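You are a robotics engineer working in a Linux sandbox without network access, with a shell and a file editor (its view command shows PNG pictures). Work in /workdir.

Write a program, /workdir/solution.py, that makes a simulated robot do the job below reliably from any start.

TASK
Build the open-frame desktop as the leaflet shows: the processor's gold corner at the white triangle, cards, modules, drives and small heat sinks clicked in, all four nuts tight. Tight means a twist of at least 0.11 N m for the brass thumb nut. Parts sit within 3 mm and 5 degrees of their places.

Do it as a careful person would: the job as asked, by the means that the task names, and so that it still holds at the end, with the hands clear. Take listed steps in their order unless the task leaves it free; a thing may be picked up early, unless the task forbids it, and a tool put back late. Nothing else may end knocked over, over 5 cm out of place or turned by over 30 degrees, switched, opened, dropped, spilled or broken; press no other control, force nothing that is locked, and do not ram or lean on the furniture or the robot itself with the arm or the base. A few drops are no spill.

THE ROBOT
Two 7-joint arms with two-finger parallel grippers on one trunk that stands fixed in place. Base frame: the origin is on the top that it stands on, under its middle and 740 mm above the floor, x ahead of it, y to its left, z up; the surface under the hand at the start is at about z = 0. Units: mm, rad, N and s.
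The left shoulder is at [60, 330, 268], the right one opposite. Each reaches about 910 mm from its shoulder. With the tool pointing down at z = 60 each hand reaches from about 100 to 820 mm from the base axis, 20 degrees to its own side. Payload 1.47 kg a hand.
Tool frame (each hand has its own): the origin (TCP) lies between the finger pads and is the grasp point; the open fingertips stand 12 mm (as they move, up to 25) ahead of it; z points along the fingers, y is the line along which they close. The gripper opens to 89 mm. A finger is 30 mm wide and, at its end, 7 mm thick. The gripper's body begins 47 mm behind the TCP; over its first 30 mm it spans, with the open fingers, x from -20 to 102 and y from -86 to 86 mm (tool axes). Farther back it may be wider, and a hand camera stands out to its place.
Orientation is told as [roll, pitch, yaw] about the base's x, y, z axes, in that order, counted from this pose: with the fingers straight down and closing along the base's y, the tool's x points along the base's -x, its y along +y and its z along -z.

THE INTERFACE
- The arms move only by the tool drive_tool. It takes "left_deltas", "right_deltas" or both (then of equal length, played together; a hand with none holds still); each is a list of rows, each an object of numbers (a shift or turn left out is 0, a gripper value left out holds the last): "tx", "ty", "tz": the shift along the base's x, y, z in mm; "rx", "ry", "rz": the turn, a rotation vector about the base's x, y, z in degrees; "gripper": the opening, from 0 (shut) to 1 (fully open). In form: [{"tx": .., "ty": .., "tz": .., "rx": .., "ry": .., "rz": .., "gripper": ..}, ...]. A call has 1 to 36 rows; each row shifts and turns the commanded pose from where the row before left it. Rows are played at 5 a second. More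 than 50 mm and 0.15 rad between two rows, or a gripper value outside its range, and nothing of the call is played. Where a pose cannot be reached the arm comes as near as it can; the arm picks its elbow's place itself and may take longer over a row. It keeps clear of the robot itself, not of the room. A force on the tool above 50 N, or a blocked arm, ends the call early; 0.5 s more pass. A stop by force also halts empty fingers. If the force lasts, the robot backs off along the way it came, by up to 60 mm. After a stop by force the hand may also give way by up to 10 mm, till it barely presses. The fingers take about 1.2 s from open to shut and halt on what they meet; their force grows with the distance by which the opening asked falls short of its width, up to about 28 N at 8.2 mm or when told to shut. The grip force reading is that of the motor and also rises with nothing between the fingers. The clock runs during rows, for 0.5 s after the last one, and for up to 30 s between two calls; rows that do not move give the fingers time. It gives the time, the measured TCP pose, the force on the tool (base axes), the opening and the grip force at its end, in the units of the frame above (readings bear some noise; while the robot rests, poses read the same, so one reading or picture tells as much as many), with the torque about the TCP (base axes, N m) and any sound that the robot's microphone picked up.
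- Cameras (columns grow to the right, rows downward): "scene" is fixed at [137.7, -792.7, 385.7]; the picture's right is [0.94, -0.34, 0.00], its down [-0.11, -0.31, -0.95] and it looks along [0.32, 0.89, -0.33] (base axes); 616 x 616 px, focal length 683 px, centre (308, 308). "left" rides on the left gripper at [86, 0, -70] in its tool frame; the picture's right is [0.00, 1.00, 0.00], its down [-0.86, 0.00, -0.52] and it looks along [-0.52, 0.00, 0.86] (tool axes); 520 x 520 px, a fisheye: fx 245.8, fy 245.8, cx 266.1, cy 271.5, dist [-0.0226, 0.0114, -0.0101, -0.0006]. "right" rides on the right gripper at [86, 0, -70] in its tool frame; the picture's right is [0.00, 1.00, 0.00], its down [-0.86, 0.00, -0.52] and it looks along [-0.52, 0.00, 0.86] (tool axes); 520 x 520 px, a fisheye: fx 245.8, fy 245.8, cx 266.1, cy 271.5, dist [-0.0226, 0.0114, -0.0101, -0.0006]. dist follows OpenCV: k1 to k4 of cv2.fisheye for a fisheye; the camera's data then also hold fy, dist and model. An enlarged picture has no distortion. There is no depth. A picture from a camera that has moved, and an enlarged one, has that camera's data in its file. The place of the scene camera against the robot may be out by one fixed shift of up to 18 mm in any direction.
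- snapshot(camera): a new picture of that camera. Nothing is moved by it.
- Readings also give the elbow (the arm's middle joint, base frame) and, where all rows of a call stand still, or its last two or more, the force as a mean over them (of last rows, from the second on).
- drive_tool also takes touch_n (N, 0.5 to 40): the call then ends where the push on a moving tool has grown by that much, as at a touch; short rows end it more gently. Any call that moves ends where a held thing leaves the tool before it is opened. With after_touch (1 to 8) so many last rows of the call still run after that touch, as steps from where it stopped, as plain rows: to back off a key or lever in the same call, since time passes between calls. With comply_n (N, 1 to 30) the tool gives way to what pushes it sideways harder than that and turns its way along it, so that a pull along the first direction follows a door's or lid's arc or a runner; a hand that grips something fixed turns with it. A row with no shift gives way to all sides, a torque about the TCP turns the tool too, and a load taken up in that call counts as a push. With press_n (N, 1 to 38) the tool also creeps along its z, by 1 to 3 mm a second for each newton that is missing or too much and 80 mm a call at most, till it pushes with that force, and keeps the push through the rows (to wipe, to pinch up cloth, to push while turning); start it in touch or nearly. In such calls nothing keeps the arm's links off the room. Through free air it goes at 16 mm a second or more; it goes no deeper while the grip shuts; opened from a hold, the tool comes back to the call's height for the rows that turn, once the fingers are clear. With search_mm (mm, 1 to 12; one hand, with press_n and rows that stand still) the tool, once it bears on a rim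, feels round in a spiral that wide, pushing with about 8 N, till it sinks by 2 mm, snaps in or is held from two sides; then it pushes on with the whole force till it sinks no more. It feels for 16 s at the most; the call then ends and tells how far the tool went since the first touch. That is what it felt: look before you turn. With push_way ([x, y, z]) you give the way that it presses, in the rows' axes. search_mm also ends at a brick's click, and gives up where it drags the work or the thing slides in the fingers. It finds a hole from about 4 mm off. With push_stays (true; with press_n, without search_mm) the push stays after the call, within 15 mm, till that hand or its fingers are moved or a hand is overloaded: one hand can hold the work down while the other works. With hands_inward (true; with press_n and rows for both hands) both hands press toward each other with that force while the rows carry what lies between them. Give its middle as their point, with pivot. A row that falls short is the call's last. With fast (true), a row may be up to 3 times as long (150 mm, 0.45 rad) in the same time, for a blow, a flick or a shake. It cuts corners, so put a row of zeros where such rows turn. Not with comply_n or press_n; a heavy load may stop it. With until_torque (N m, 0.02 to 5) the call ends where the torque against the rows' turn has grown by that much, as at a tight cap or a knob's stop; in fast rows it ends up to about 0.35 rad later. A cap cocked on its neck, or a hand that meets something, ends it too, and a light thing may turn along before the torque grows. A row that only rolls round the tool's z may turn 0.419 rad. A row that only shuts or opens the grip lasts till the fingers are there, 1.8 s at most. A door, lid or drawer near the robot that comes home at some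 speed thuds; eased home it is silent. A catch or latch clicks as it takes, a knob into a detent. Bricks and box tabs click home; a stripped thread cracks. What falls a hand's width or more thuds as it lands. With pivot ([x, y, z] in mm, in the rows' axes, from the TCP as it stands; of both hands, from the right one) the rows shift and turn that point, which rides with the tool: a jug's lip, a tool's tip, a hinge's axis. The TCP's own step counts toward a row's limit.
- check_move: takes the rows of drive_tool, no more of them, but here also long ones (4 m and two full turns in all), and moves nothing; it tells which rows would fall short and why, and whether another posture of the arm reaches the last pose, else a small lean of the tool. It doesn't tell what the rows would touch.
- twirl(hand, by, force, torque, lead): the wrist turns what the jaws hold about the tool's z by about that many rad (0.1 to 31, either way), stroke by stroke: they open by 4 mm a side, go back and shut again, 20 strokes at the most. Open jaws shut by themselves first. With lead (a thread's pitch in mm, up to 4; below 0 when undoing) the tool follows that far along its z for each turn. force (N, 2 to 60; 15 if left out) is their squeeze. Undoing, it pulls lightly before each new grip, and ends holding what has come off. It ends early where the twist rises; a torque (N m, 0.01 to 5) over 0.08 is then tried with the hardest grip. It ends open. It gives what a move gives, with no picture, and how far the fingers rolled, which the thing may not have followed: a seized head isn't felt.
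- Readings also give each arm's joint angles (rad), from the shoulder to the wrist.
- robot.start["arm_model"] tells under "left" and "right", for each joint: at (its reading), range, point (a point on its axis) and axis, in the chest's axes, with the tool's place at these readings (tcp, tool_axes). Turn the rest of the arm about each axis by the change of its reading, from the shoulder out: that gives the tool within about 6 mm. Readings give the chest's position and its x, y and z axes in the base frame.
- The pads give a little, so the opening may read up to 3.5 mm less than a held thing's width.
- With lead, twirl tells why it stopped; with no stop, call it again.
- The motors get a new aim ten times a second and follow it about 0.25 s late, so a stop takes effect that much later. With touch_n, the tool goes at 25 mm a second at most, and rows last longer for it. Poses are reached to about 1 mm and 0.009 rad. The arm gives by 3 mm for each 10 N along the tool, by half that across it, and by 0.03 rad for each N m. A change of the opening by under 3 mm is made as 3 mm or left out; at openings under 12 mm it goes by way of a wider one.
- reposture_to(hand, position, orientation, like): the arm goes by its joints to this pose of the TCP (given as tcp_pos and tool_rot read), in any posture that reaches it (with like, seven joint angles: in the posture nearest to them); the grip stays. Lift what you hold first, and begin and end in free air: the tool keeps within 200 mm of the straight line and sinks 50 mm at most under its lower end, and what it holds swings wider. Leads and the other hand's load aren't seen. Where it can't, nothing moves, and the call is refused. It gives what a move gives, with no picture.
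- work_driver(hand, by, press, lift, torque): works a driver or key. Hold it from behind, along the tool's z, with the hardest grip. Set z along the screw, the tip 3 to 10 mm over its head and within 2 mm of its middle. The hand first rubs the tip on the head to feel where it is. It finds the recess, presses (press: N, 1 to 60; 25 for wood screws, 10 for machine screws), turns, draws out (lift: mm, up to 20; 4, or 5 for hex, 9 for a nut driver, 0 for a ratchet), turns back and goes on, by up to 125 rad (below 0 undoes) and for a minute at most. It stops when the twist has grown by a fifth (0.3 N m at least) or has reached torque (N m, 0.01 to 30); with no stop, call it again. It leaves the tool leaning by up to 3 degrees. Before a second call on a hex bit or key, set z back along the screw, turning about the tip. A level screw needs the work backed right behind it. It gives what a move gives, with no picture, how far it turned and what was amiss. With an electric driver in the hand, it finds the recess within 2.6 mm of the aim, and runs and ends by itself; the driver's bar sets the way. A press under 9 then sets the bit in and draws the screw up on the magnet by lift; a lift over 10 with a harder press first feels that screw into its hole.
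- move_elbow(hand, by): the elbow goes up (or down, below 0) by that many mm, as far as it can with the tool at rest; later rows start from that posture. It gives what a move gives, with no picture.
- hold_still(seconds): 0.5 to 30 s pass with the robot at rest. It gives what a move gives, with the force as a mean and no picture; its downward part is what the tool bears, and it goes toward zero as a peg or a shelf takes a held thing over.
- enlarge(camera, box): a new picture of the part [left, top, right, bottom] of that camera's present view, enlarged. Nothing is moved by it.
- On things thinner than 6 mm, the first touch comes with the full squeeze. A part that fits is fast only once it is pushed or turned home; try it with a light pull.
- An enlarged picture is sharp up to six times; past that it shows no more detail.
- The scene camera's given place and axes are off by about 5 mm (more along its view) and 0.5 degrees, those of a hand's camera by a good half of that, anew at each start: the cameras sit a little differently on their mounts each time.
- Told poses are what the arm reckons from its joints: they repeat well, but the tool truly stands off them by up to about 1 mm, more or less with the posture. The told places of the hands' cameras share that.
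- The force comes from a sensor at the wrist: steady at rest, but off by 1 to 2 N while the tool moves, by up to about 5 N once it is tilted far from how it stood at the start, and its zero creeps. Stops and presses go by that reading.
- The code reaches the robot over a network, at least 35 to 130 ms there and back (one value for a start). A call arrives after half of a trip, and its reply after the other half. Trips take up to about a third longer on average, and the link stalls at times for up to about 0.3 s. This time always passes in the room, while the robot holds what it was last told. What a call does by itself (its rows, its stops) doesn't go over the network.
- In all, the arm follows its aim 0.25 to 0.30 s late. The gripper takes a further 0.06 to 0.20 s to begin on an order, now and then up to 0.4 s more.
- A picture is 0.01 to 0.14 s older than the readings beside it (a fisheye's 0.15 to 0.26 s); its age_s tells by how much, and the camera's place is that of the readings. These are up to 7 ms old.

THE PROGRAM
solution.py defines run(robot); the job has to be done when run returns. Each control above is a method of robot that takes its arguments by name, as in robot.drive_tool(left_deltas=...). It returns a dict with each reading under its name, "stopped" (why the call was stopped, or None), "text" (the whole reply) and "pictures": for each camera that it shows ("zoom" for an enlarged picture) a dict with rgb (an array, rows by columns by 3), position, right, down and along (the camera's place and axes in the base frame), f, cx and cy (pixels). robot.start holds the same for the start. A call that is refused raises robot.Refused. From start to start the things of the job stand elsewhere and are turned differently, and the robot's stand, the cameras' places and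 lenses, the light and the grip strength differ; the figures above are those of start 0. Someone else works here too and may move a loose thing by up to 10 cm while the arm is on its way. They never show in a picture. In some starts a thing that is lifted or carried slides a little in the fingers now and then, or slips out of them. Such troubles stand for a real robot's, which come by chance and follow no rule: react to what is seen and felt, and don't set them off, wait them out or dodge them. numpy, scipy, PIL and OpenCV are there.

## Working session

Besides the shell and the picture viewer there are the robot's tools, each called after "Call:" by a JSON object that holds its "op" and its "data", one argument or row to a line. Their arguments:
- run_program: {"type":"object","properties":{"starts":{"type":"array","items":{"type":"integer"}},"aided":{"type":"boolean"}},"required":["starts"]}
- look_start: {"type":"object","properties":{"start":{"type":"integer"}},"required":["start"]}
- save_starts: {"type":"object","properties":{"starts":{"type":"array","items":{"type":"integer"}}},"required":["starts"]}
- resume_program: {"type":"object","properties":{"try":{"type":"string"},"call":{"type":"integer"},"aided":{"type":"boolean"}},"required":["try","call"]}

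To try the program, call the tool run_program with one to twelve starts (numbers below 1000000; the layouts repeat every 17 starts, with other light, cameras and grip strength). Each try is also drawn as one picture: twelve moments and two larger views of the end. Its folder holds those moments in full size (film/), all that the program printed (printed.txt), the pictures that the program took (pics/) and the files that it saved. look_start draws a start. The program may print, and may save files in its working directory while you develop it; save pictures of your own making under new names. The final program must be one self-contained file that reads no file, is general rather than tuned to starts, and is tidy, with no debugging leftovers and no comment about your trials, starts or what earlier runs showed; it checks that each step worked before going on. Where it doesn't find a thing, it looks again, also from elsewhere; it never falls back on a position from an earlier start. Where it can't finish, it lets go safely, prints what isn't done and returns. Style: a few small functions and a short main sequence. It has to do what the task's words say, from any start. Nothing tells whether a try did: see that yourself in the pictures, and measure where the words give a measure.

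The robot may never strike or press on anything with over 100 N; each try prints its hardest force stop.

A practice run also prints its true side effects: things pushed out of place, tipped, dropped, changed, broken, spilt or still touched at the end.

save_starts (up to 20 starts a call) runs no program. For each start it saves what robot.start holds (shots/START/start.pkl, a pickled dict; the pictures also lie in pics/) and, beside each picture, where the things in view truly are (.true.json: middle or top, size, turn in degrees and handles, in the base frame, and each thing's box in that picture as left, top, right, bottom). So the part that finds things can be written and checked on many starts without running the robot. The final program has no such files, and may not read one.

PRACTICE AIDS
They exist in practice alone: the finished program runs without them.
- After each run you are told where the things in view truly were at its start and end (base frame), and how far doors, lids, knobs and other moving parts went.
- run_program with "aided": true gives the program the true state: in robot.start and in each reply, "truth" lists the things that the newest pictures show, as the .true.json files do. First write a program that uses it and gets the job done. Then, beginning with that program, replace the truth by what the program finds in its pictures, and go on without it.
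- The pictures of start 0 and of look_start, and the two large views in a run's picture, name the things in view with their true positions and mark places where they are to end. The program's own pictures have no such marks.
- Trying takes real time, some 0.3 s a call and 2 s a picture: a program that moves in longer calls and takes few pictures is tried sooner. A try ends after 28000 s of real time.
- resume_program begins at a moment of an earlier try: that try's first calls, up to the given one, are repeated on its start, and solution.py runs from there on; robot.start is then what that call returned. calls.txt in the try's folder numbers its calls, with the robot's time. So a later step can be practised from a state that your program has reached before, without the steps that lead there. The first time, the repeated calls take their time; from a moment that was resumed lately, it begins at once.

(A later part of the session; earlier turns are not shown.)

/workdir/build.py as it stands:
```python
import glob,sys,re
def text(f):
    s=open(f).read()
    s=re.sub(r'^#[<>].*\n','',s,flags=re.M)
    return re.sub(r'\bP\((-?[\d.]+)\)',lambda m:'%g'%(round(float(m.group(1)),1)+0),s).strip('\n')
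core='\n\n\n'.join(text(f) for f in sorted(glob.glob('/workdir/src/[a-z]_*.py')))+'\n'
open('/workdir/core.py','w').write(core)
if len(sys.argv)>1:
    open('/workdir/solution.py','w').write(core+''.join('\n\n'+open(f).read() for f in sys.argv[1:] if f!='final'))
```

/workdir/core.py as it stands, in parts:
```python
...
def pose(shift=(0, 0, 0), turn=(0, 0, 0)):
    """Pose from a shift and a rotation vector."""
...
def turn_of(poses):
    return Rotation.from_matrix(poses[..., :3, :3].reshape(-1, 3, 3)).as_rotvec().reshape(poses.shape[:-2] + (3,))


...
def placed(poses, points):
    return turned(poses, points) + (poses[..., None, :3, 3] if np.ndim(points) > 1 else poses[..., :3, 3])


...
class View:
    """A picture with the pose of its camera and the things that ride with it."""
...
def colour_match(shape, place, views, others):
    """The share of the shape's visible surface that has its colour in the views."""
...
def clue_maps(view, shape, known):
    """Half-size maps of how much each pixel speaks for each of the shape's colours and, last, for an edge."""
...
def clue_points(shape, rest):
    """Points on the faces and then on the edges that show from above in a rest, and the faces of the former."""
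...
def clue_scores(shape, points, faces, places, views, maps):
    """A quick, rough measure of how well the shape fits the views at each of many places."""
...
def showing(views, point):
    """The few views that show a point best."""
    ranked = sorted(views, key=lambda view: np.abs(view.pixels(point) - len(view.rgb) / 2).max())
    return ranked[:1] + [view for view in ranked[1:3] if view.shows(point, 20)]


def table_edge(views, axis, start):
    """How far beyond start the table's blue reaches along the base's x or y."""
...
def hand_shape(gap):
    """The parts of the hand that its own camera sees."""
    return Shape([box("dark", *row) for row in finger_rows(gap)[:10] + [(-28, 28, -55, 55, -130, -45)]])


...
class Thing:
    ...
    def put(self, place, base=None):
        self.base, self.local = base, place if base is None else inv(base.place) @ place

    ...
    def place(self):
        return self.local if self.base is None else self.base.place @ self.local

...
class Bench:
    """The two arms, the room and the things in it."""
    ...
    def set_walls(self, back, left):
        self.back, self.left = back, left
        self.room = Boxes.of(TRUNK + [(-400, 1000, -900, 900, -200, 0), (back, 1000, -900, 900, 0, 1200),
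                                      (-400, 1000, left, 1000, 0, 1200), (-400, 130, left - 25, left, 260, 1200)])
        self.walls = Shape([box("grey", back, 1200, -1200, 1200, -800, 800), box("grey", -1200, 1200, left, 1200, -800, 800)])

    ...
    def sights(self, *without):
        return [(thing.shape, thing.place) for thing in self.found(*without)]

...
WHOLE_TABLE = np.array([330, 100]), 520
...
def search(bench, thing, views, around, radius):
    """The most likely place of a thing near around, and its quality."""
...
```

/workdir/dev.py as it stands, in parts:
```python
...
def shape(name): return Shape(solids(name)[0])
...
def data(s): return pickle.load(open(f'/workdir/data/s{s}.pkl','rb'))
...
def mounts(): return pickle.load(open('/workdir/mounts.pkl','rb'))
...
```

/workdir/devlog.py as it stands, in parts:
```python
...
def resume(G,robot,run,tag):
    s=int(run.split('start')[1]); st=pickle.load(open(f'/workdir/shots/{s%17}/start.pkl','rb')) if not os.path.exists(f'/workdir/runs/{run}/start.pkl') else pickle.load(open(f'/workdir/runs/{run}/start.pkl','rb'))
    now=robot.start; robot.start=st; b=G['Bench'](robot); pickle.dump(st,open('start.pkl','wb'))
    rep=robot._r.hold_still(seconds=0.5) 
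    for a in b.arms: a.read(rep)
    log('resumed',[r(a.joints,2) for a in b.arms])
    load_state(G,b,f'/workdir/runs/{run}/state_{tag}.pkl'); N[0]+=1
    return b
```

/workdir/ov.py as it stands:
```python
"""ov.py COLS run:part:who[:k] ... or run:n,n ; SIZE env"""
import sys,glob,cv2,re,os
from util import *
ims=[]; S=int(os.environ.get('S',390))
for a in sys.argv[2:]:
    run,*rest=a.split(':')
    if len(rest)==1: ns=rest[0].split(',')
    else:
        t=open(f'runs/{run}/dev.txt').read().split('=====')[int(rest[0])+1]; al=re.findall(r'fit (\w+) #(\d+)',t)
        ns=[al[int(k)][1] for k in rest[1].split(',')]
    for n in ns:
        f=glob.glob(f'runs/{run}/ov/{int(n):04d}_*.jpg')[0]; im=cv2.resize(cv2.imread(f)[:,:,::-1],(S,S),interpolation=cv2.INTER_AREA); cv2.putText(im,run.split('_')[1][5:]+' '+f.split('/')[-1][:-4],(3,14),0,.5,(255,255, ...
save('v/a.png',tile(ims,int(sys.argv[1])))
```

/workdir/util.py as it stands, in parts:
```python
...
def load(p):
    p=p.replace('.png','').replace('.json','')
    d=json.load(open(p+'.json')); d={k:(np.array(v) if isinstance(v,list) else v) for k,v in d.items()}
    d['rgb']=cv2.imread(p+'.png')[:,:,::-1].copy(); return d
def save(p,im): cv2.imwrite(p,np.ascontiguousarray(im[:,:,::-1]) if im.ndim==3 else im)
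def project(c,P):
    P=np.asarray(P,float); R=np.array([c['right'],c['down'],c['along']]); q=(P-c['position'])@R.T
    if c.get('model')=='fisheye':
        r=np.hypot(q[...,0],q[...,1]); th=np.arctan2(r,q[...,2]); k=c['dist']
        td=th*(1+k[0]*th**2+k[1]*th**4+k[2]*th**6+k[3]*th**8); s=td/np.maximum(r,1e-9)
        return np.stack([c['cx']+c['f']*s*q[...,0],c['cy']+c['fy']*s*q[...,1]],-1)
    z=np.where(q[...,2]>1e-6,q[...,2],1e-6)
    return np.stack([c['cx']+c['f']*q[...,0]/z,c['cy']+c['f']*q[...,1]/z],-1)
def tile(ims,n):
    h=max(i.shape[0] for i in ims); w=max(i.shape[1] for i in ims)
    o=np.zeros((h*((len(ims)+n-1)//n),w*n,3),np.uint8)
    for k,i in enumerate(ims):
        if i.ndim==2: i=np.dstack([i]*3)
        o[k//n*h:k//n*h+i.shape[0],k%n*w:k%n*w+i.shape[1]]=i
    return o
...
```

Call:
{"op": "resume_program", "data": {
  "try": "014_start12",
  "call": 507
}}

```text
start 12: the program ran to its end; ended at 720 s after 14 calls; force stops 0; side effects: rig nut1 is still touched; picture: runs/015_start12/film.png
truly, at the start (base frame, mm): computer frame middle [292.0, 115.0, 40.0], turned 10.0 degrees; processor middle [437.0, -163.0, 20.0], turned -94.0 degrees; processor cooler middle [598.0, -244.0, 13.0], turned 3.0 degrees; cooler fan middle [292.0, -227.0, 8.0], turned 85.0 degrees; network card middle [527.0, 490.0, 8.0], turned -73.0 degrees; graphics card middle [252.0, 418.0, 44.0], turned -97.0 degrees; memory stick middle [248.0, 371.0, 26.0], turned -97.0 degrees; memory stick middle [243.0, 327.0, 26.0], turned -97.0 degrees; teal disk drive middle [513.0, -300.0, 61.0], turned -94.0 degrees; orange disk drive middle [468.0, -298.0, 61.0], turned -94.0 degrees; purple disk drive middle [423.0, -295.0, 61.0], turned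 -94.0 degrees; power module middle [503.0, -223.0, 29.0], turned -94.0 degrees; flash module middle [511.0, -178.0, 30.0], turned -94.0 degrees; coin cell middle [513.0, -133.0, 18.0], turned -94.0 degrees; chipset heat sink middle [146.0, -277.0, 7.0], turned -148.0 degrees; regulator heat sink middle [364.0, -256.0, 11.0], turned -74.0 degrees
truly, at the end (base frame, mm): computer frame middle [292.0, 115.0, 40.0], turned 10.0 degrees; processor middle [436.0, -165.0, 20.0], turned -92.0 degrees; processor cooler middle [598.0, -244.0, 13.0], turned 3.0 degrees; cooler fan middle [285.0, 139.0, 36.0], turned 100.0 degrees; network card middle [527.0, 490.0, 8.0], turned -73.0 degrees; graphics card middle [252.0, 418.0, 44.0], turned -97.0 degrees; memory stick middle [248.0, 371.0, 26.0], turned -97.0 degrees; memory stick middle [243.0, 327.0, 26.0], turned -97.0 degrees; teal disk drive middle [513.0, -300.0, 61.0], turned -94.0 degrees; orange disk drive middle [468.0, -298.0, 61.0], turned -94.0 degrees; purple disk drive middle [423.0, -295.0, 61.0], turned -94.0 degrees; power module middle [503.0, -223.0, 29.0], turned -94.0 degrees; flash module middle [511.0, -178.0, 30.0], turned -94.0 degrees; coin cell middle [513.0, -133.0, 18.0], turned -94.0 degrees; chipset heat sink middle [321.0, -531.0, 11.0], turned -140.0 degrees; regulator heat sink middle [276.0, 194.0, 33.0], turned -170.0 degrees
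```

```bash
cd /workdir; cat runs/015_start12/dev.txt | cut -c1-300 | sed 's/, /,/g'
```

```text
resumed [[0.7,-0.57,0.02,2.92,0.0,0.8,-0.15],[-0.48,-1.0,-0.01,2.5,-0.01,1.64,0.01]]
594.0 737.4471398604635
  479 t692 drive l 1x{} {} -> [254.6,161.1,110.0] F [-0.1,0.6,-0.1] g 17.5  J [0.7,-0.57,0.02,2.92,0.0,0.8,-0.15] E [-28.0,403.0,543.0]
   wall gap 73.5 48.5
  480 t700 twirl l  {hand: left,by: 2.5,lead: 0.7} -> [254.7,161.2,110.0] F [-0.1,1.1,0.0] g 27.6 {'fingers rolled': 2.496,'strokes': 2} J [1.09,-0.61,-0.42,2.91,-0.33,0.84,-2.41] E [19.0,454.0,536.0]
     TEXT the left forearm leant on something,up to 51 N | head pan,tilt: [0.138,1.082] | hardest press of base,trunk or arm so far: 51 N | fingers rolled: 2.496 | strokes: 2
   wall gap 25.4 0.4
  481 t703 twirl l  {hand: left,by: 2.5,lead: 0.7} -> [254.8,161.0,110.4] F [0.3,0.3,1.5] g 0.0 {'stopped': 'the jaws are shut,and hold nothing'} J [1.09,-0.61,-0.42,2.91,-0.33,0.84,-2.41] E [19.0,454.0,536.0]
     TEXT head pan,tilt: [0.138,1.082] | hardest press of base,trunk or arm so far: 51 N | fingers rolled: 0.0 | strokes: 0 | stopped: the jaws are shut,and hold nothing
   wall gap 25.4 0.4
  482 t705 twirl l  {hand: left,by: 2.5,lead: 0.7} -> [254.7,161.1,110.5] F [0.1,1.4,0.3] g 0.0 {'stopped': 'the jaws are shut,and hold nothing'} J [1.09,-0.61,-0.41,2.91,-0.33,0.84,-2.41] E [19.0,454.0,536.0]
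     TEXT head pan,tilt: [0.138,1.082] | hardest press of base,trunk or arm so far: 51 N | fingers rolled: 0.0 | strokes: 0 | stopped: the jaws are shut,and hold nothing
   wall gap 25.5 0.5
  483 t706 move_ l  {hand: left,by: 100} -> [254.8,161.0,110.4] F [0.1,0.9,0.2] g 0.0  J [0.92,-0.58,-0.22,2.92,-0.18,0.81,-2.52] E [-3.0,431.0,541.0]
   wall gap 46.8 21.8
  484 t708 twirl l  {hand: left,by: 2.5,lead: 0.7} -> [254.7,161.1,110.5] F [0.1,0.8,0.0] g 0.0 {'stopped': 'the jaws are shut,and hold nothing'} J [0.92,-0.58,-0.22,2.92,-0.18,0.81,-2.52] E [-3.0,431.0,541.0]
     TEXT head pan,tilt: [0.138,1.082] | hardest press of base,trunk or arm so far: 51 N | fingers rolled: 0.0 | strokes: 0 | stopped: the jaws are shut,and hold nothing
   wall gap 46.7 21.7
  485 t710 twirl l  {hand: left,by: 2.5,lead: 0.7} -> [254.7,161.1,110.5] F [0.0,1.0,-0.1] g 0.0 {'stopped': 'the jaws are shut,and hold nothing'} J [0.92,-0.58,-0.22,2.92,-0.18,0.81,-2.52] E [-3.0,431.0,541.0]
     TEXT head pan,tilt: [0.138,1.082] | hardest press of base,trunk or arm so far: 51 N | fingers rolled: 0.0 | strokes: 0 | stopped: the jaws are shut,and hold nothing
   wall gap 46.7 21.7
  486 t712 drive l 4x{rz: 80} {} -> [253.9,161.0,110.7] F [-0.3,0.5,0.3] g 0.0  J [0.66,-0.57,0.06,2.92,0.05,0.81,-1.3] E [-31.0,398.0,543.0]
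   wall gap 78.8 53.8
  487 t713 drive l 4x{rz: 80} {} -> [254.5,161.0,110.5] F [0.3,1.0,0.3] g 0.0  J [0.41,-0.61,0.34,2.92,0.28,0.82,-0.07] E [-64.0,365.0,536.0]
   wall gap 111.5 86.5
  488 t714 drive l 4x{rz: -80} {} -> [254.0,161.2,110.5] F [0.0,1.4,0.1] g 0.0  J [0.68,-0.58,0.04,2.92,0.04,0.8,-1.29] E [-31.0,401.0,542.0]
   wall gap 75.4 50.4
  489 t716 drive l 4x{rz: -80} {} -> [254.1,161.2,110.4] F [-0.2,0.7,0.2] g 0.0  J [0.92,-0.59,-0.23,2.92,-0.18,0.81,-2.52] E [-4.0,432.0,540.0]
   wall gap 45.1 20.1
  490 t718 drive l 4x{rz: -80} {} -> [256.2,150.5,110.3] F [-0.1,0.3,0.1] g 0.0 {'stopped': ' the arm was blocked (forearm on something outside); th'} J [1.16,-0.58,-0.46,2.89,-0.37,0.83,-3.01] E [33.0,451.0,538.0]
   wall gap 28.7 3.7
  491 t720 drive l 4x{rz: 80} {} -> [256.3,150.2,110.1] F [0.1,0.9,0.9] g 0.0  J [0.91,-0.52,-0.18,2.88,-0.13,0.81,-1.8] E [5.0,417.0,547.0]
   wall gap 61.3 36.3
```

```bash
cd /workdir; for s in 0 5 12; do echo == $s; sed -n '1,/STATE survey/p' runs/014_start$s/dev.txt | grep '^search' | awk '{ if ($0 !~ /r20 /) print }' | sed 's/search //; s/, /,/g; s/ up / /' | awk '{q=$0; sub(/.* q/,"",q); if (q+0<0.35 || $0 ~ /err \[[-0-9.,]*[0-9][0-9]\./) print}' | cut -c1-120; done; python3 lg.py 014_start0 -v 2 | grep search;  python3 lg.py 014_start5 -v 11 | grep "search\|choose"; python3 lg.py 014_start2 -v 13 | grep "search"; S=390 python3 ov.py 4 014_start12:0:0 014_start5:11:0 014_start2:15:0 014_start2:16:0,1,2 014_start5:14:0,1 014_start2:9:1,2 014_start5:12:1,2
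```

```text
== 0
frame r200 q0.29 at [379.5,115.9,25.5] [0.0,0.0,1.0] err  (7.2s)
parts rack r520 q0.29 at [478.9,-258.3,14.4] [0.0,0.0,1.0] err  (5.9s)
card rack r520 q0.31 at [344.0,434.3,22.6] [0.0,0.0,1.0] err  (5.7s)
network card r520 q0.06 at [364.9,504.0,43.8] [0.03,0.01,1.0] err [-3.1,-52.0,32.8] (8.4s)
memory stick r520 q0.34 at [344.6,365.2,25.9] [0.03,0.01,1.0] err [-0.4,0.2,-0.1] (6.2s)
flash module r520 q0.31 at [518.8,-205.7,29.1] [-0.02,0.0,1.0] err [-0.2,-0.7,-0.9] (5.3s)
coin cell r520 q0.62 at [-67.0,25.6,8.9] [-0.88,-0.28,0.39] err [-589.0,186.6,-9.1] (3.7s)
regulator heat sink r520 q0.45 at [509.7,-248.0,8.0] [0.0,1.0,0.0] err [163.7,74.0,0.0] (7.5s)
== 5
frame r200 q0.27 at [296.1,229.9,25.0] [0.0,0.0,1.0] err  (7.3s)
parts rack r520 q0.25 at [491.1,-152.9,14.7] [0.0,0.0,1.0] err  (5.3s)
card rack r520 q0.27 at [454.7,559.7,22.2] [0.0,0.0,1.0] err  (4.5s)
network card r520 q0.31 at [474.5,628.2,43.4] [-0.01,0.0,1.0] err [4.5,-1.8,-0.6] (9.9s)
memory stick r520 q0.30 at [454.5,489.9,25.5] [0.03,0.0,1.0] err [-0.5,-1.1,-0.5] (5.4s)
power module r520 q0.19 at [520.2,-131.6,28.1] [0.01,-0.02,1.0] err [-55.8,18.4,18.1] (5.6s)
coin cell r520 q0.32 at [518.5,-41.7,17.4] [0.02,0.0,1.0] err [-0.5,0.3,-0.6] (2.8s)
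== 12
frame r200 q0.24 at [291.8,114.4,25.3] [0.0,0.0,1.0] err  (6.2s)
card rack r520 q0.28 at [251.6,395.6,22.6] [0.0,0.0,1.0] err  (5.3s)
network card r520 q0.30 at [525.9,494.5,13.7] [1.0,0.07,-0.02] err [-1.1,4.5,5.7] (4.4s)
memory stick r520 q0.27 at [243.4,326.6,25.4] [0.01,0.0,1.0] err [0.4,-0.4,-0.6] (3.8s)
memory stick r520 q0.31 at [248.7,370.2,25.8] [-0.01,0.01,1.0] err [0.7,-0.8,-0.2] (4.8s)
orange disk drive r520 q0.52 at [-112.0,44.1,6.7] [-0.06,0.99,0.09] err [-580.0,342.1,-54.3] (5.2s)
power module r520 q0.27 at [503.0,-222.8,28.3] [0.02,-0.01,1.0] err [0.0,0.2,-0.7] (6.5s)
flash module r520 q0.34 at [510.9,-177.8,29.3] [-0.01,0.01,1.0] err [-0.1,0.2,-0.7] (5.2s)
coin cell r520 q0.38 at [513.6,-416.3,16.0] [-0.61,0.06,-0.79] err [0.6,-283.3,-2.0] (4.7s)
processor cooler r520 q0.17 at [295.1,-225.0,13.0] [0.0,0.0,1.0] err [-302.9,19.0,0.0] (7.5s)
cooler fan r520 q0.18 at [-35.7,-23.2,7.5] [0.0,0.0,1.0] err [-327.7,203.8,-0.5] (3.9s)
search regulator heat sink r20 q0.27 at [512.4,-246.8,8.0] up [0.0,1.0,0.0] err [166.4,75.2,0.0] (1.5s)
search power module r20 q0.08 at [522.7,-119.4,11.7] up [-0.99,0.02,-0.14] err [-53.3,30.6,1.7] (1.7s)
search power module r150 q0.28 at [379.8,-49.2,30.0] up [0.12,0.09,0.99] err [-196.2,100.8,20.0] (1.9s)
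search power module r20 q0.28 at [362.9,-66.4,28.8] up [-0.01,0.01,1.0] err [-213.1,83.6,18.8] (2.1s)
choose power module right [(13.0,[0.0,0.0,42.0],[0.0,0.0,-1.0],1.0)] (0.5s)
search coin cell r150 q0.22 at [-133.1,-94.8,16.6] up [0.0,-0.11,0.99] err [-652.1,38.2,-1.4] (1.3s)
search coin cell r20 q0.09 at [-160.8,-69.0,14.2] up [-0.98,0.18,-0.11] err [-679.8,64.0,-3.8] (0.9s)
search coin cell r520 q0.33 at [-64.2,23.2,7.6] up [-0.96,0.14,-0.25] err [-583.2,156.2,-10.4] (1.8s)
search coin cell r520 q0.79 at [541.6,-114.2,2.0] up [-0.99,0.0,-0.14] err [22.6,18.8,-16.0] (1.8s)
search coin cell r20 q0.96 at [542.0,-115.0,4.3] up [-0.99,0.02,-0.11] err [23.0,18.0,-13.7] (1.4s)
```

View /workdir/v/a.png

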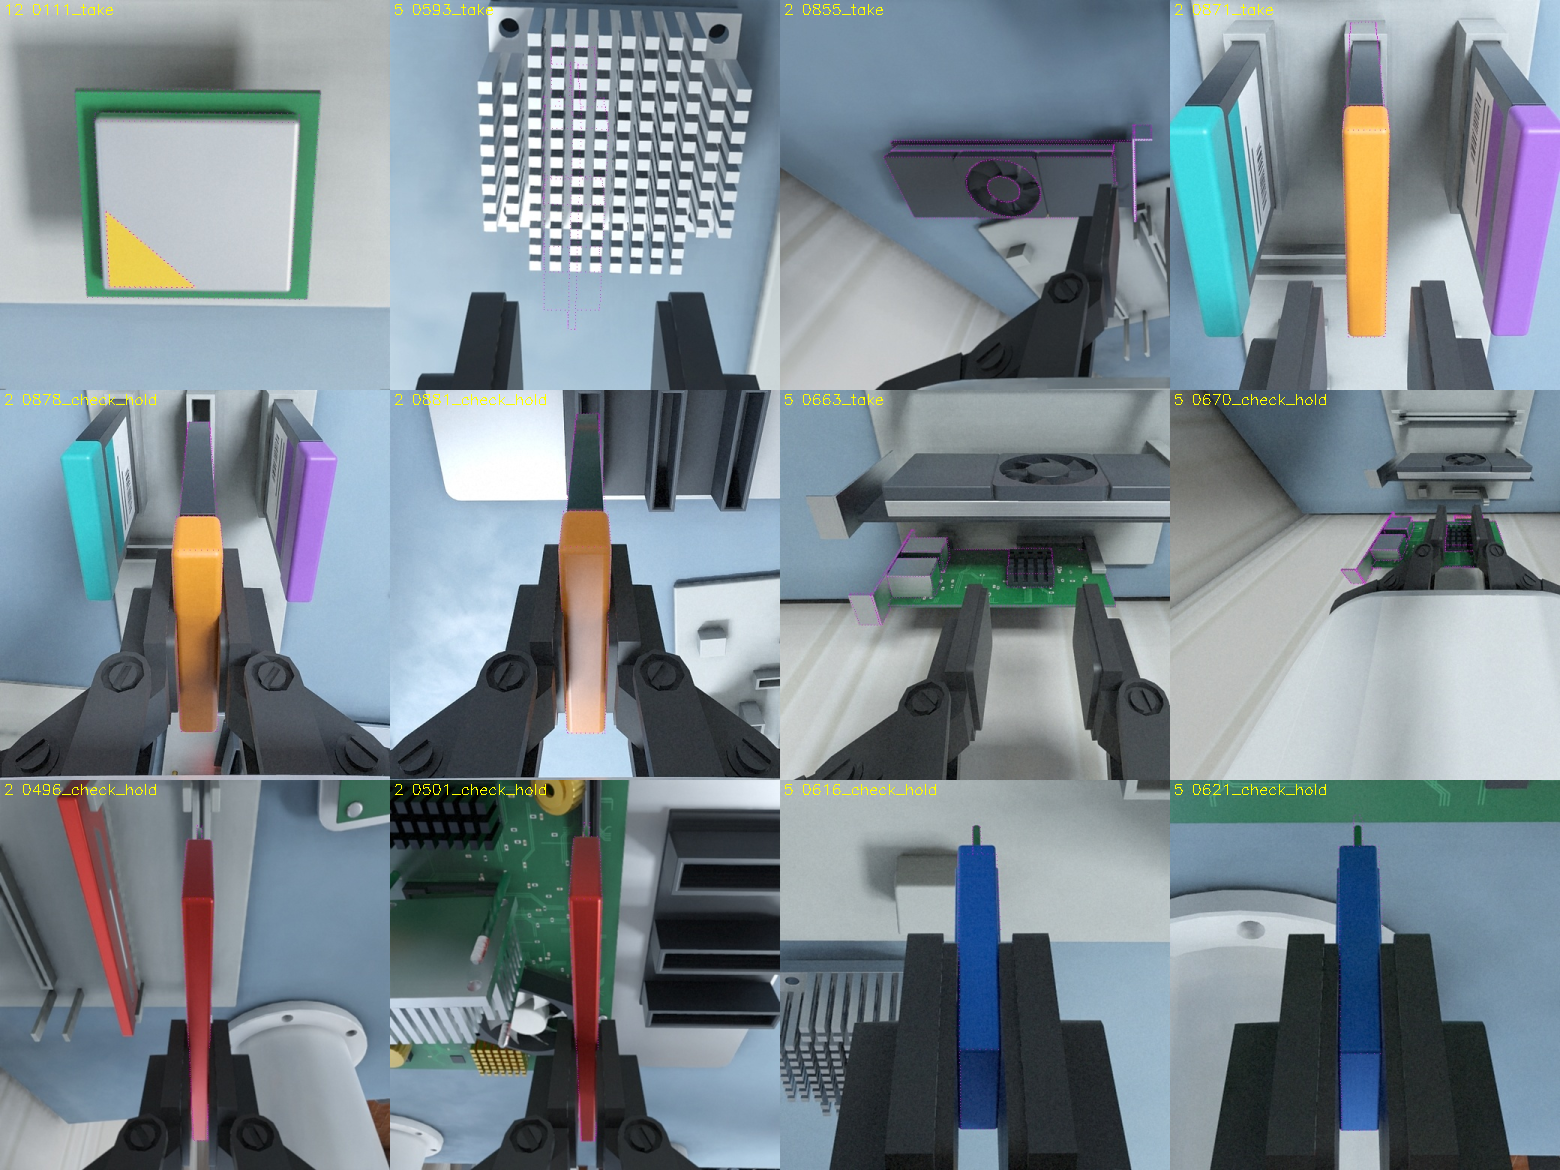

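```bash
cd /workdir; export OMP_NUM_THREADS=1 OPENBLAS_NUM_THREADS=1; cat > t.py <<'EOF'
from util import *
import pickle
ims=[]
for run,P in (('014_start12',(598,-244,13)),('014_start5',(576,-150,10)),('014_start0',(368,556,11)),('014_start0',(346,-322,8))):
    n=0
    for f in sorted(glob.glob(f'runs/{run}/pics/*zoom*.png'))[:27]:
        c=load(f); u=project(c,P)
        if (u>5).all() and (u<515).all() and n<2 and np.dot(np.array(P)-c['position'],c['along'])>0:
            im=c['rgb'].copy(); cv2.circle(im,tuple(u.astype(int).tolist()),60,(255,0,255),1); ims.append(cv2.resize(im,(390,390))); n+=1
    while n<2: ims.append(np.zeros((390,390,3),np.uint8)); n+=1
save('v/a.png',tile(ims,4))
L=[pickle.load(open(f'data/lay{s}.pkl','rb')) for s in range(17)]
print(type(L[0]),list(L[0])[:30] if isinstance(L[0],dict) else L[0][:2])
EOF
python3 t.py | cut -c1-900; cat t6.py | head -30
```

```text
<class 'tuple'> (array([[ 1.54546778e-02,  9.99880569e-01, -1.25533605e-05,
         3.80731819e+02],
       [-9.99880567e-01,  1.54546786e-02,  6.29641215e-05,
         1.17040788e+02],
       [ 6.31506098e-05,  1.15787710e-05,  9.99999998e-01,
         4.57189439e-03],
       [ 0.00000000e+00,  0.00000000e+00,  0.00000000e+00,
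         1.00000000e+00]]), array([[ 9.99813768e-01, -1.92853427e-02,  7.10085701e-04,
         5.39110979e+02],
       [ 1.92849592e-02,  9.99813880e-01,  5.42949010e-04,
         1.18052380e+02],
       [-7.20424498e-04, -5.29153922e-04,  9.99999600e-01,
         1.26503990e-01],
       [ 0.00000000e+00,  0.00000000e+00,  0.00000000e+00,
         1.00000000e+00]]))
from dev import *
import time,sys
from core import *
M=mounts()
for s in map(int,sys.argv[1:]):
    D=data(s); V=[View(r[1],M[s,r[0]].copy(),riders=[(hand_shape(89),r[3])]) for r in D['survey']+D['cal']]
    V=V[:len(D['survey'])]+V[len(D['survey'])::3]
    fr=Thing('frame',FRAME); fr.put(M[s,'left','F']); pr,cr=Thing('pr',PARTS_RACK),Thing('cr',CARD_RACK)
    parts=[p for st in leaflet_steps(pr,cr) for p in st]; T=list(D['truth'].values()); known=[(fr.shape,fr.place)]; o=[]
    st=pickle.load(open(f'shots/{s}/start.pkl','rb')); V0=[View(st['pictures'][k],M[s,k].copy(),riders=[(hand_shape(89),pose(st[k+'_tcp_pos'])@TOOL_DOWN)]) for k in('left','right')]
    lf=Shape(LEAFLET); r=sorted([hunt(lf,UPRIGHT,V0,np.array([620,100]),200,known,spin=.25)[0] for _ in range(3)],key=lambda f:-f[1]); known.append((lf,r[0][0]))
    under=[]; t0=time.time()
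    for rack,key in((pr,'drive'),(cr,'memory')):
        mk=Shape([x for p in parts if key in p.name for x in moved(p.shape.solids,pose(p.home[1]))]); sh=Shape(rack.shape.solids+mk.solids)
        r0=hunt(mk,UPRIGHT,V,np.array([330,100]),520,known,floors=(8,8))
        r=[fit(sh,p@pose(mk.middle,a*Z)@pose(-mk.middle),showing(V,placed(p,mk.middle)),np.array([3,3,.3,.003,.003,.04]),known,finest=.35) for p,_ in r0[:3] for a in(0,np.pi)]
        rack.put(max(r,key=lambda f:f[1])[0]); under.append((rack.shape,rack.place))
    def err(p,place):
        return min([np.linalg.norm(placed(place,p.shape.middle)-t['centre']) for t in T if t['name']==p.name] or [-1])
    for p in sorted(parts,key=lambda p:(p.home is None,-('drive' in p.name or 'mem' in p.name),-p.shape.radius)):
        a=''
        if p.home:
            h=p.home[0].place@pose(p.home[1]); r=max((fit(p.shape,h@pose(turn=k*np.pi*Z),showing(V,h[:3,3]),np.array([1,1,.3,.04,.04,.02]),known+under,finest=.35) for k in range(1)),key=lambda f:f[1]); a='H%.2f/%.0f'%(r[1],err(p,r[0])); best=r
        if not p.home or any(k in p.name for k in('card','power')):
            r=hunt(p.shape,([] if p.home else UPRIGHT)+p.lying,V,np.array([330,100]),520,known,under,lean=.25 if p.home else 0,floors=(0,9 if p.home else 0)); a+=' %.2f/%.0f'%(r[0][1],err(p,r[0][0]))
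            best=r[0] if not p.home or r[0][1]>best[1] else best
            if 'nut' in p.name: a=' %.2f(%.2f)'%(r[0][1],r[1][1] if len(r)>1 else 0)
        p.put(best[0]); known.append((p.shape,p.place)); o.append(p.name.split()[-1 if 'nut' in p.name else 0][:3]+' '+a.strip())
    pickle.dump((fr.place,known[1][1],pr.place,cr.place,[p.place for p in parts]),open(f'data/lay{s}.pkl','wb'))
    print(s,*o,'%.0fs'%(time.time()-t0),flush=True)
```

View /workdir/v/a.png

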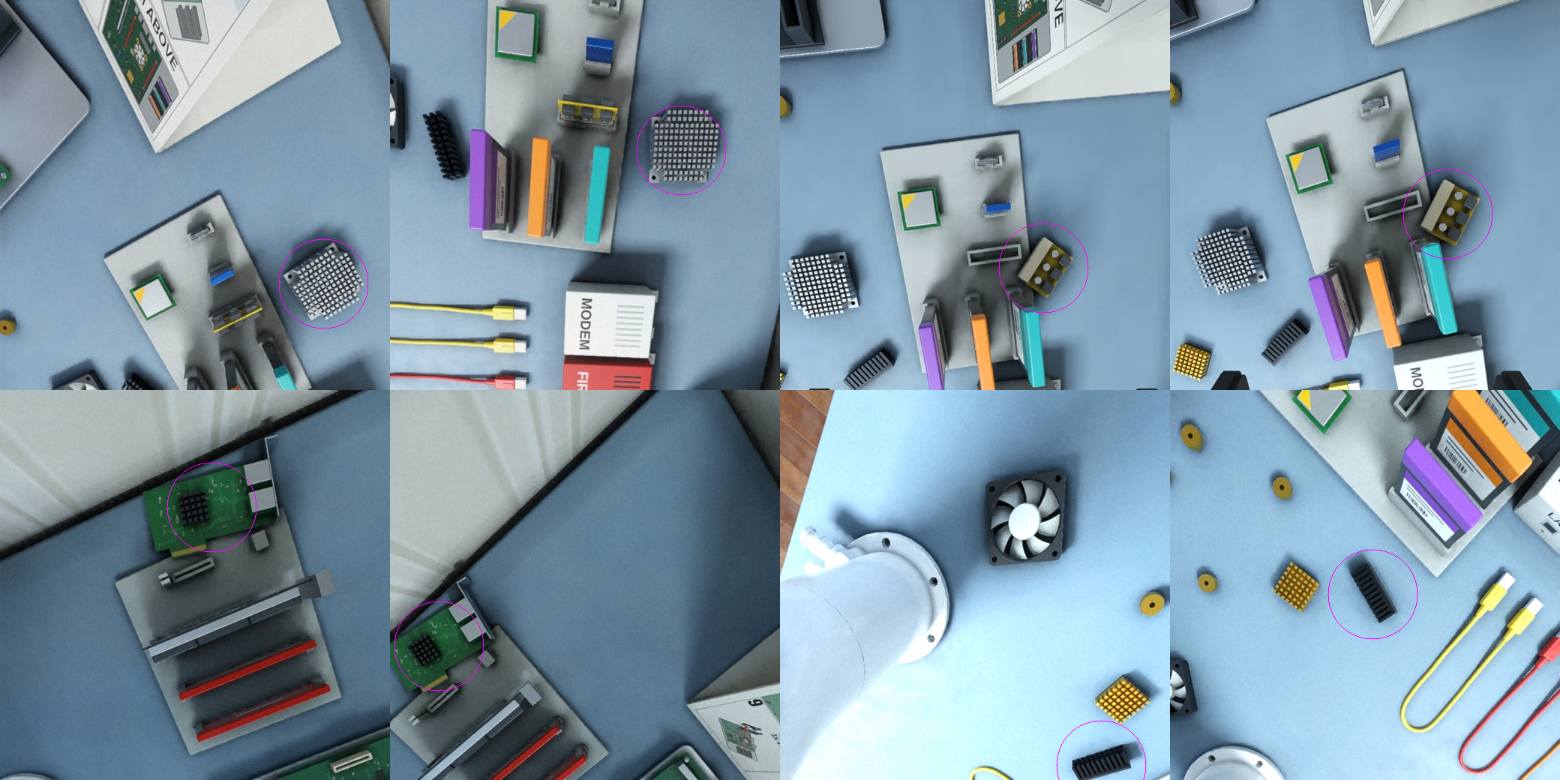

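```bash
cd /workdir; export OMP_NUM_THREADS=1 OPENBLAS_NUM_THREADS=1; cat > off.py <<'EOF'
"""offline benches: live(run) from a try's pictures, old(s) from the stored layouts"""
from dev import *
import os,types
from core import *
import core as C
def truth(s):
    T={}
    for f in glob.glob(f'/workdir/shots/{s%17}/pics/*.true.json'):
        for t in json.load(open(f))['things']: T[t['name'],tuple(t['centre'])]=t
    for t in data(s%17)['truth'].values(): T[t['name'],tuple(t['centre'])]=t
    return list(T.values())
def err(T,p,place): return min([np.linalg.norm(placed(place,p.shape.middle)-t['centre']) for t in T if t['name'].endswith(p.name)] or [-1])
def bench_of(st): return Bench(types.SimpleNamespace(start=st))
def live(run,first=8,last=27):
    b=bench_of(pickle.load(open(f'/workdir/runs/{run}/start.pkl','rb'))); s=pickle.load(open(f'/workdir/runs/{run}/state_survey.pkl','rb'))
    b.set_walls(*s['walls'])
    for a,(m,g,_,_) in zip(b.arms,s['arms']): a.mount[:]=m
    for t,(n,l,k,d) in zip([b.frame,b.leaflet,*b.racks],s['things']): t.local=l
    calls=[l.split() for l in open(f'/workdir/runs/{run}/dev.txt') if ' repos ' in l]; V=[]
    for f in sorted(glob.glob(f'/workdir/runs/{run}/pics/*zoom*.png')):
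        n=int(os.path.basename(f).split('_')[0])
        if n>s['n']: continue
        side=[c[3] for c in calls if int(c[0])<n][-1]; a=b.arms[side=='r']; V.append((n,View(load(f),a.mount,a.gains))); a.gains=V[-1][1].gains
    return b,[v for n,v in sorted(V,key=lambda x:x[0])][first:last]
def old(s):
    M=mounts(); D=data(s); b=bench_of(pickle.load(open(f'/workdir/shots/{s}/start.pkl','rb'))); L=pickle.load(open(f'/workdir/data/lay{s}.pkl','rb'))
    for t,p in zip([b.frame,b.leaflet,*b.racks],L): t.put(p)
    V=[View(r[1],M[s,r[0]].copy(),riders=[(hand_shape(89),r[3])]) for r in D['survey']]
    b.set_walls(table_edge(V,0,b.leaflet.place[0,3]+120),table_edge(V,1,b.left-40)+6)
    return b,V
EOF
cat > t.py <<'EOF'
from off import *
for run,names in (('014_start12',['processor cooler','cooler fan','coin cell','network card']),('014_start5',['power module']),('014_start0',['network card','regulator heat sink'])):
    b,V=live(run); T=truth(int(run.split('start')[1])); print(run,len(V),b.back,b.left)
    for n in names:
        p=[p for p in b.parts if p.name==n][0]; t=[t for t in T if t['name']==n][0]; c=np.array(t['centre'])
        known=b.sights(p,*b.racks)+[(b.walls,np.eye(4))]; under=[(r.shape,r.place) for r in b.racks]
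        pl,q=search(b,p,V,c,15); maps=[clue_maps(v,p.shape,known) for v in V]; rest=pose(turn=turn_of(pl)); pts,fs=clue_points(p.shape,rest)
        sc=clue_scores(p.shape,pts,fs,pl[None],V,maps)[0]
        pl2,q2=search(b,p,V,*WHOLE_TABLE); pts,fs=clue_points(p.shape,pose(turn=turn_of(pl2))); sc2=clue_scores(p.shape,pts,fs,pl2[None],V,maps)[0]
        print('  ',n,'true q %.2f col %.2f clue %.2f err %.1f'%(q,colour_match(p.shape,pl,showing(V,c),known+under),sc,err(T,p,pl)),'| global q %.2f clue %.2f err %.0f'%(q2,sc2,err(T,p,pl2)),pl2[:3,3].round())
for k,n in enumerate([p.name for p in b.parts]):
    P=np.array([placed(pickle.load(open(f'data/lay{s}.pkl','rb'))[4][k],b.parts[k].shape.middle) for s in range(17)]); 
    if k in(1,2,3,4,5,6,7,8,11,14,15): print(n[:12],P.min(0).round(),P.max(0).round(),end='; ')
EOF
python3 build.py; python3 t.py
```

```text
014_start12 14 737.4471398604635 594.0
   processor cooler true q 0.68 col 0.93 clue 0.47 err 0.6 | global q 0.17 clue 0.94 err 312 [ 287. -222.   -0.]
   cooler fan true q 0.60 col 0.87 clue 1.53 err 1.5 | global q 0.60 clue 1.62 err 2 [ 293. -226.   -0.]
   coin cell true q 0.47 col 0.74 clue 1.54 err 0.6 | global q 0.47 clue 1.54 err 1 [ 512. -133.    7.]
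   network card true q 0.31 col 0.78 clue 0.65 err 7.3 | global q 0.33 clue 0.75 err 9 [568. 476.   1.]
014_start5 13 713.9511171797891 694.0
   power module true q 0.16 col 0.54 clue 0.40 err 37.3 | global q 0.18 clue 1.00 err 62 [ 519. -130.    7.]
014_start0 14 738.6472557340348 595.0
   network card true q 0.15 col 0.70 clue 0.29 err 60.0 | global q 0.08 clue 0.34 err 826 [ 507. -306.    1.]
   regulator heat sink true q 0.64 col 0.76 clue 1.40 err 3.7 | global q 0.54 clue 1.91 err 419 [127.  47.   8.]
chipset heat [ 116. -388.    7.] [ 398. -138.    7.]; regulator he [ 201. -362.    8.] [529. 608.  11.]; processor co [  97. -330.   13.] [597.  41.  13.]; cooler fan [  49. -307.    7.] [470.  76.   8.]; thumb nut [  89. -250.    5.] [336. 124.   5.]; thumb nut [  76. -243.    5.] [328.  20.   5.]; thumb nut [  75. -294.    5.] [368.  32.   6.]; thumb nut [  81. -415.    5.] [398. -17.   6.]; power module [ 336. -295.    6.] [ 588. -126.   29.]; network card [139. 386.   7.] [525. 630.  44.]; graphics car [244. 398.   7.] [528. 582.  45.]; 
```

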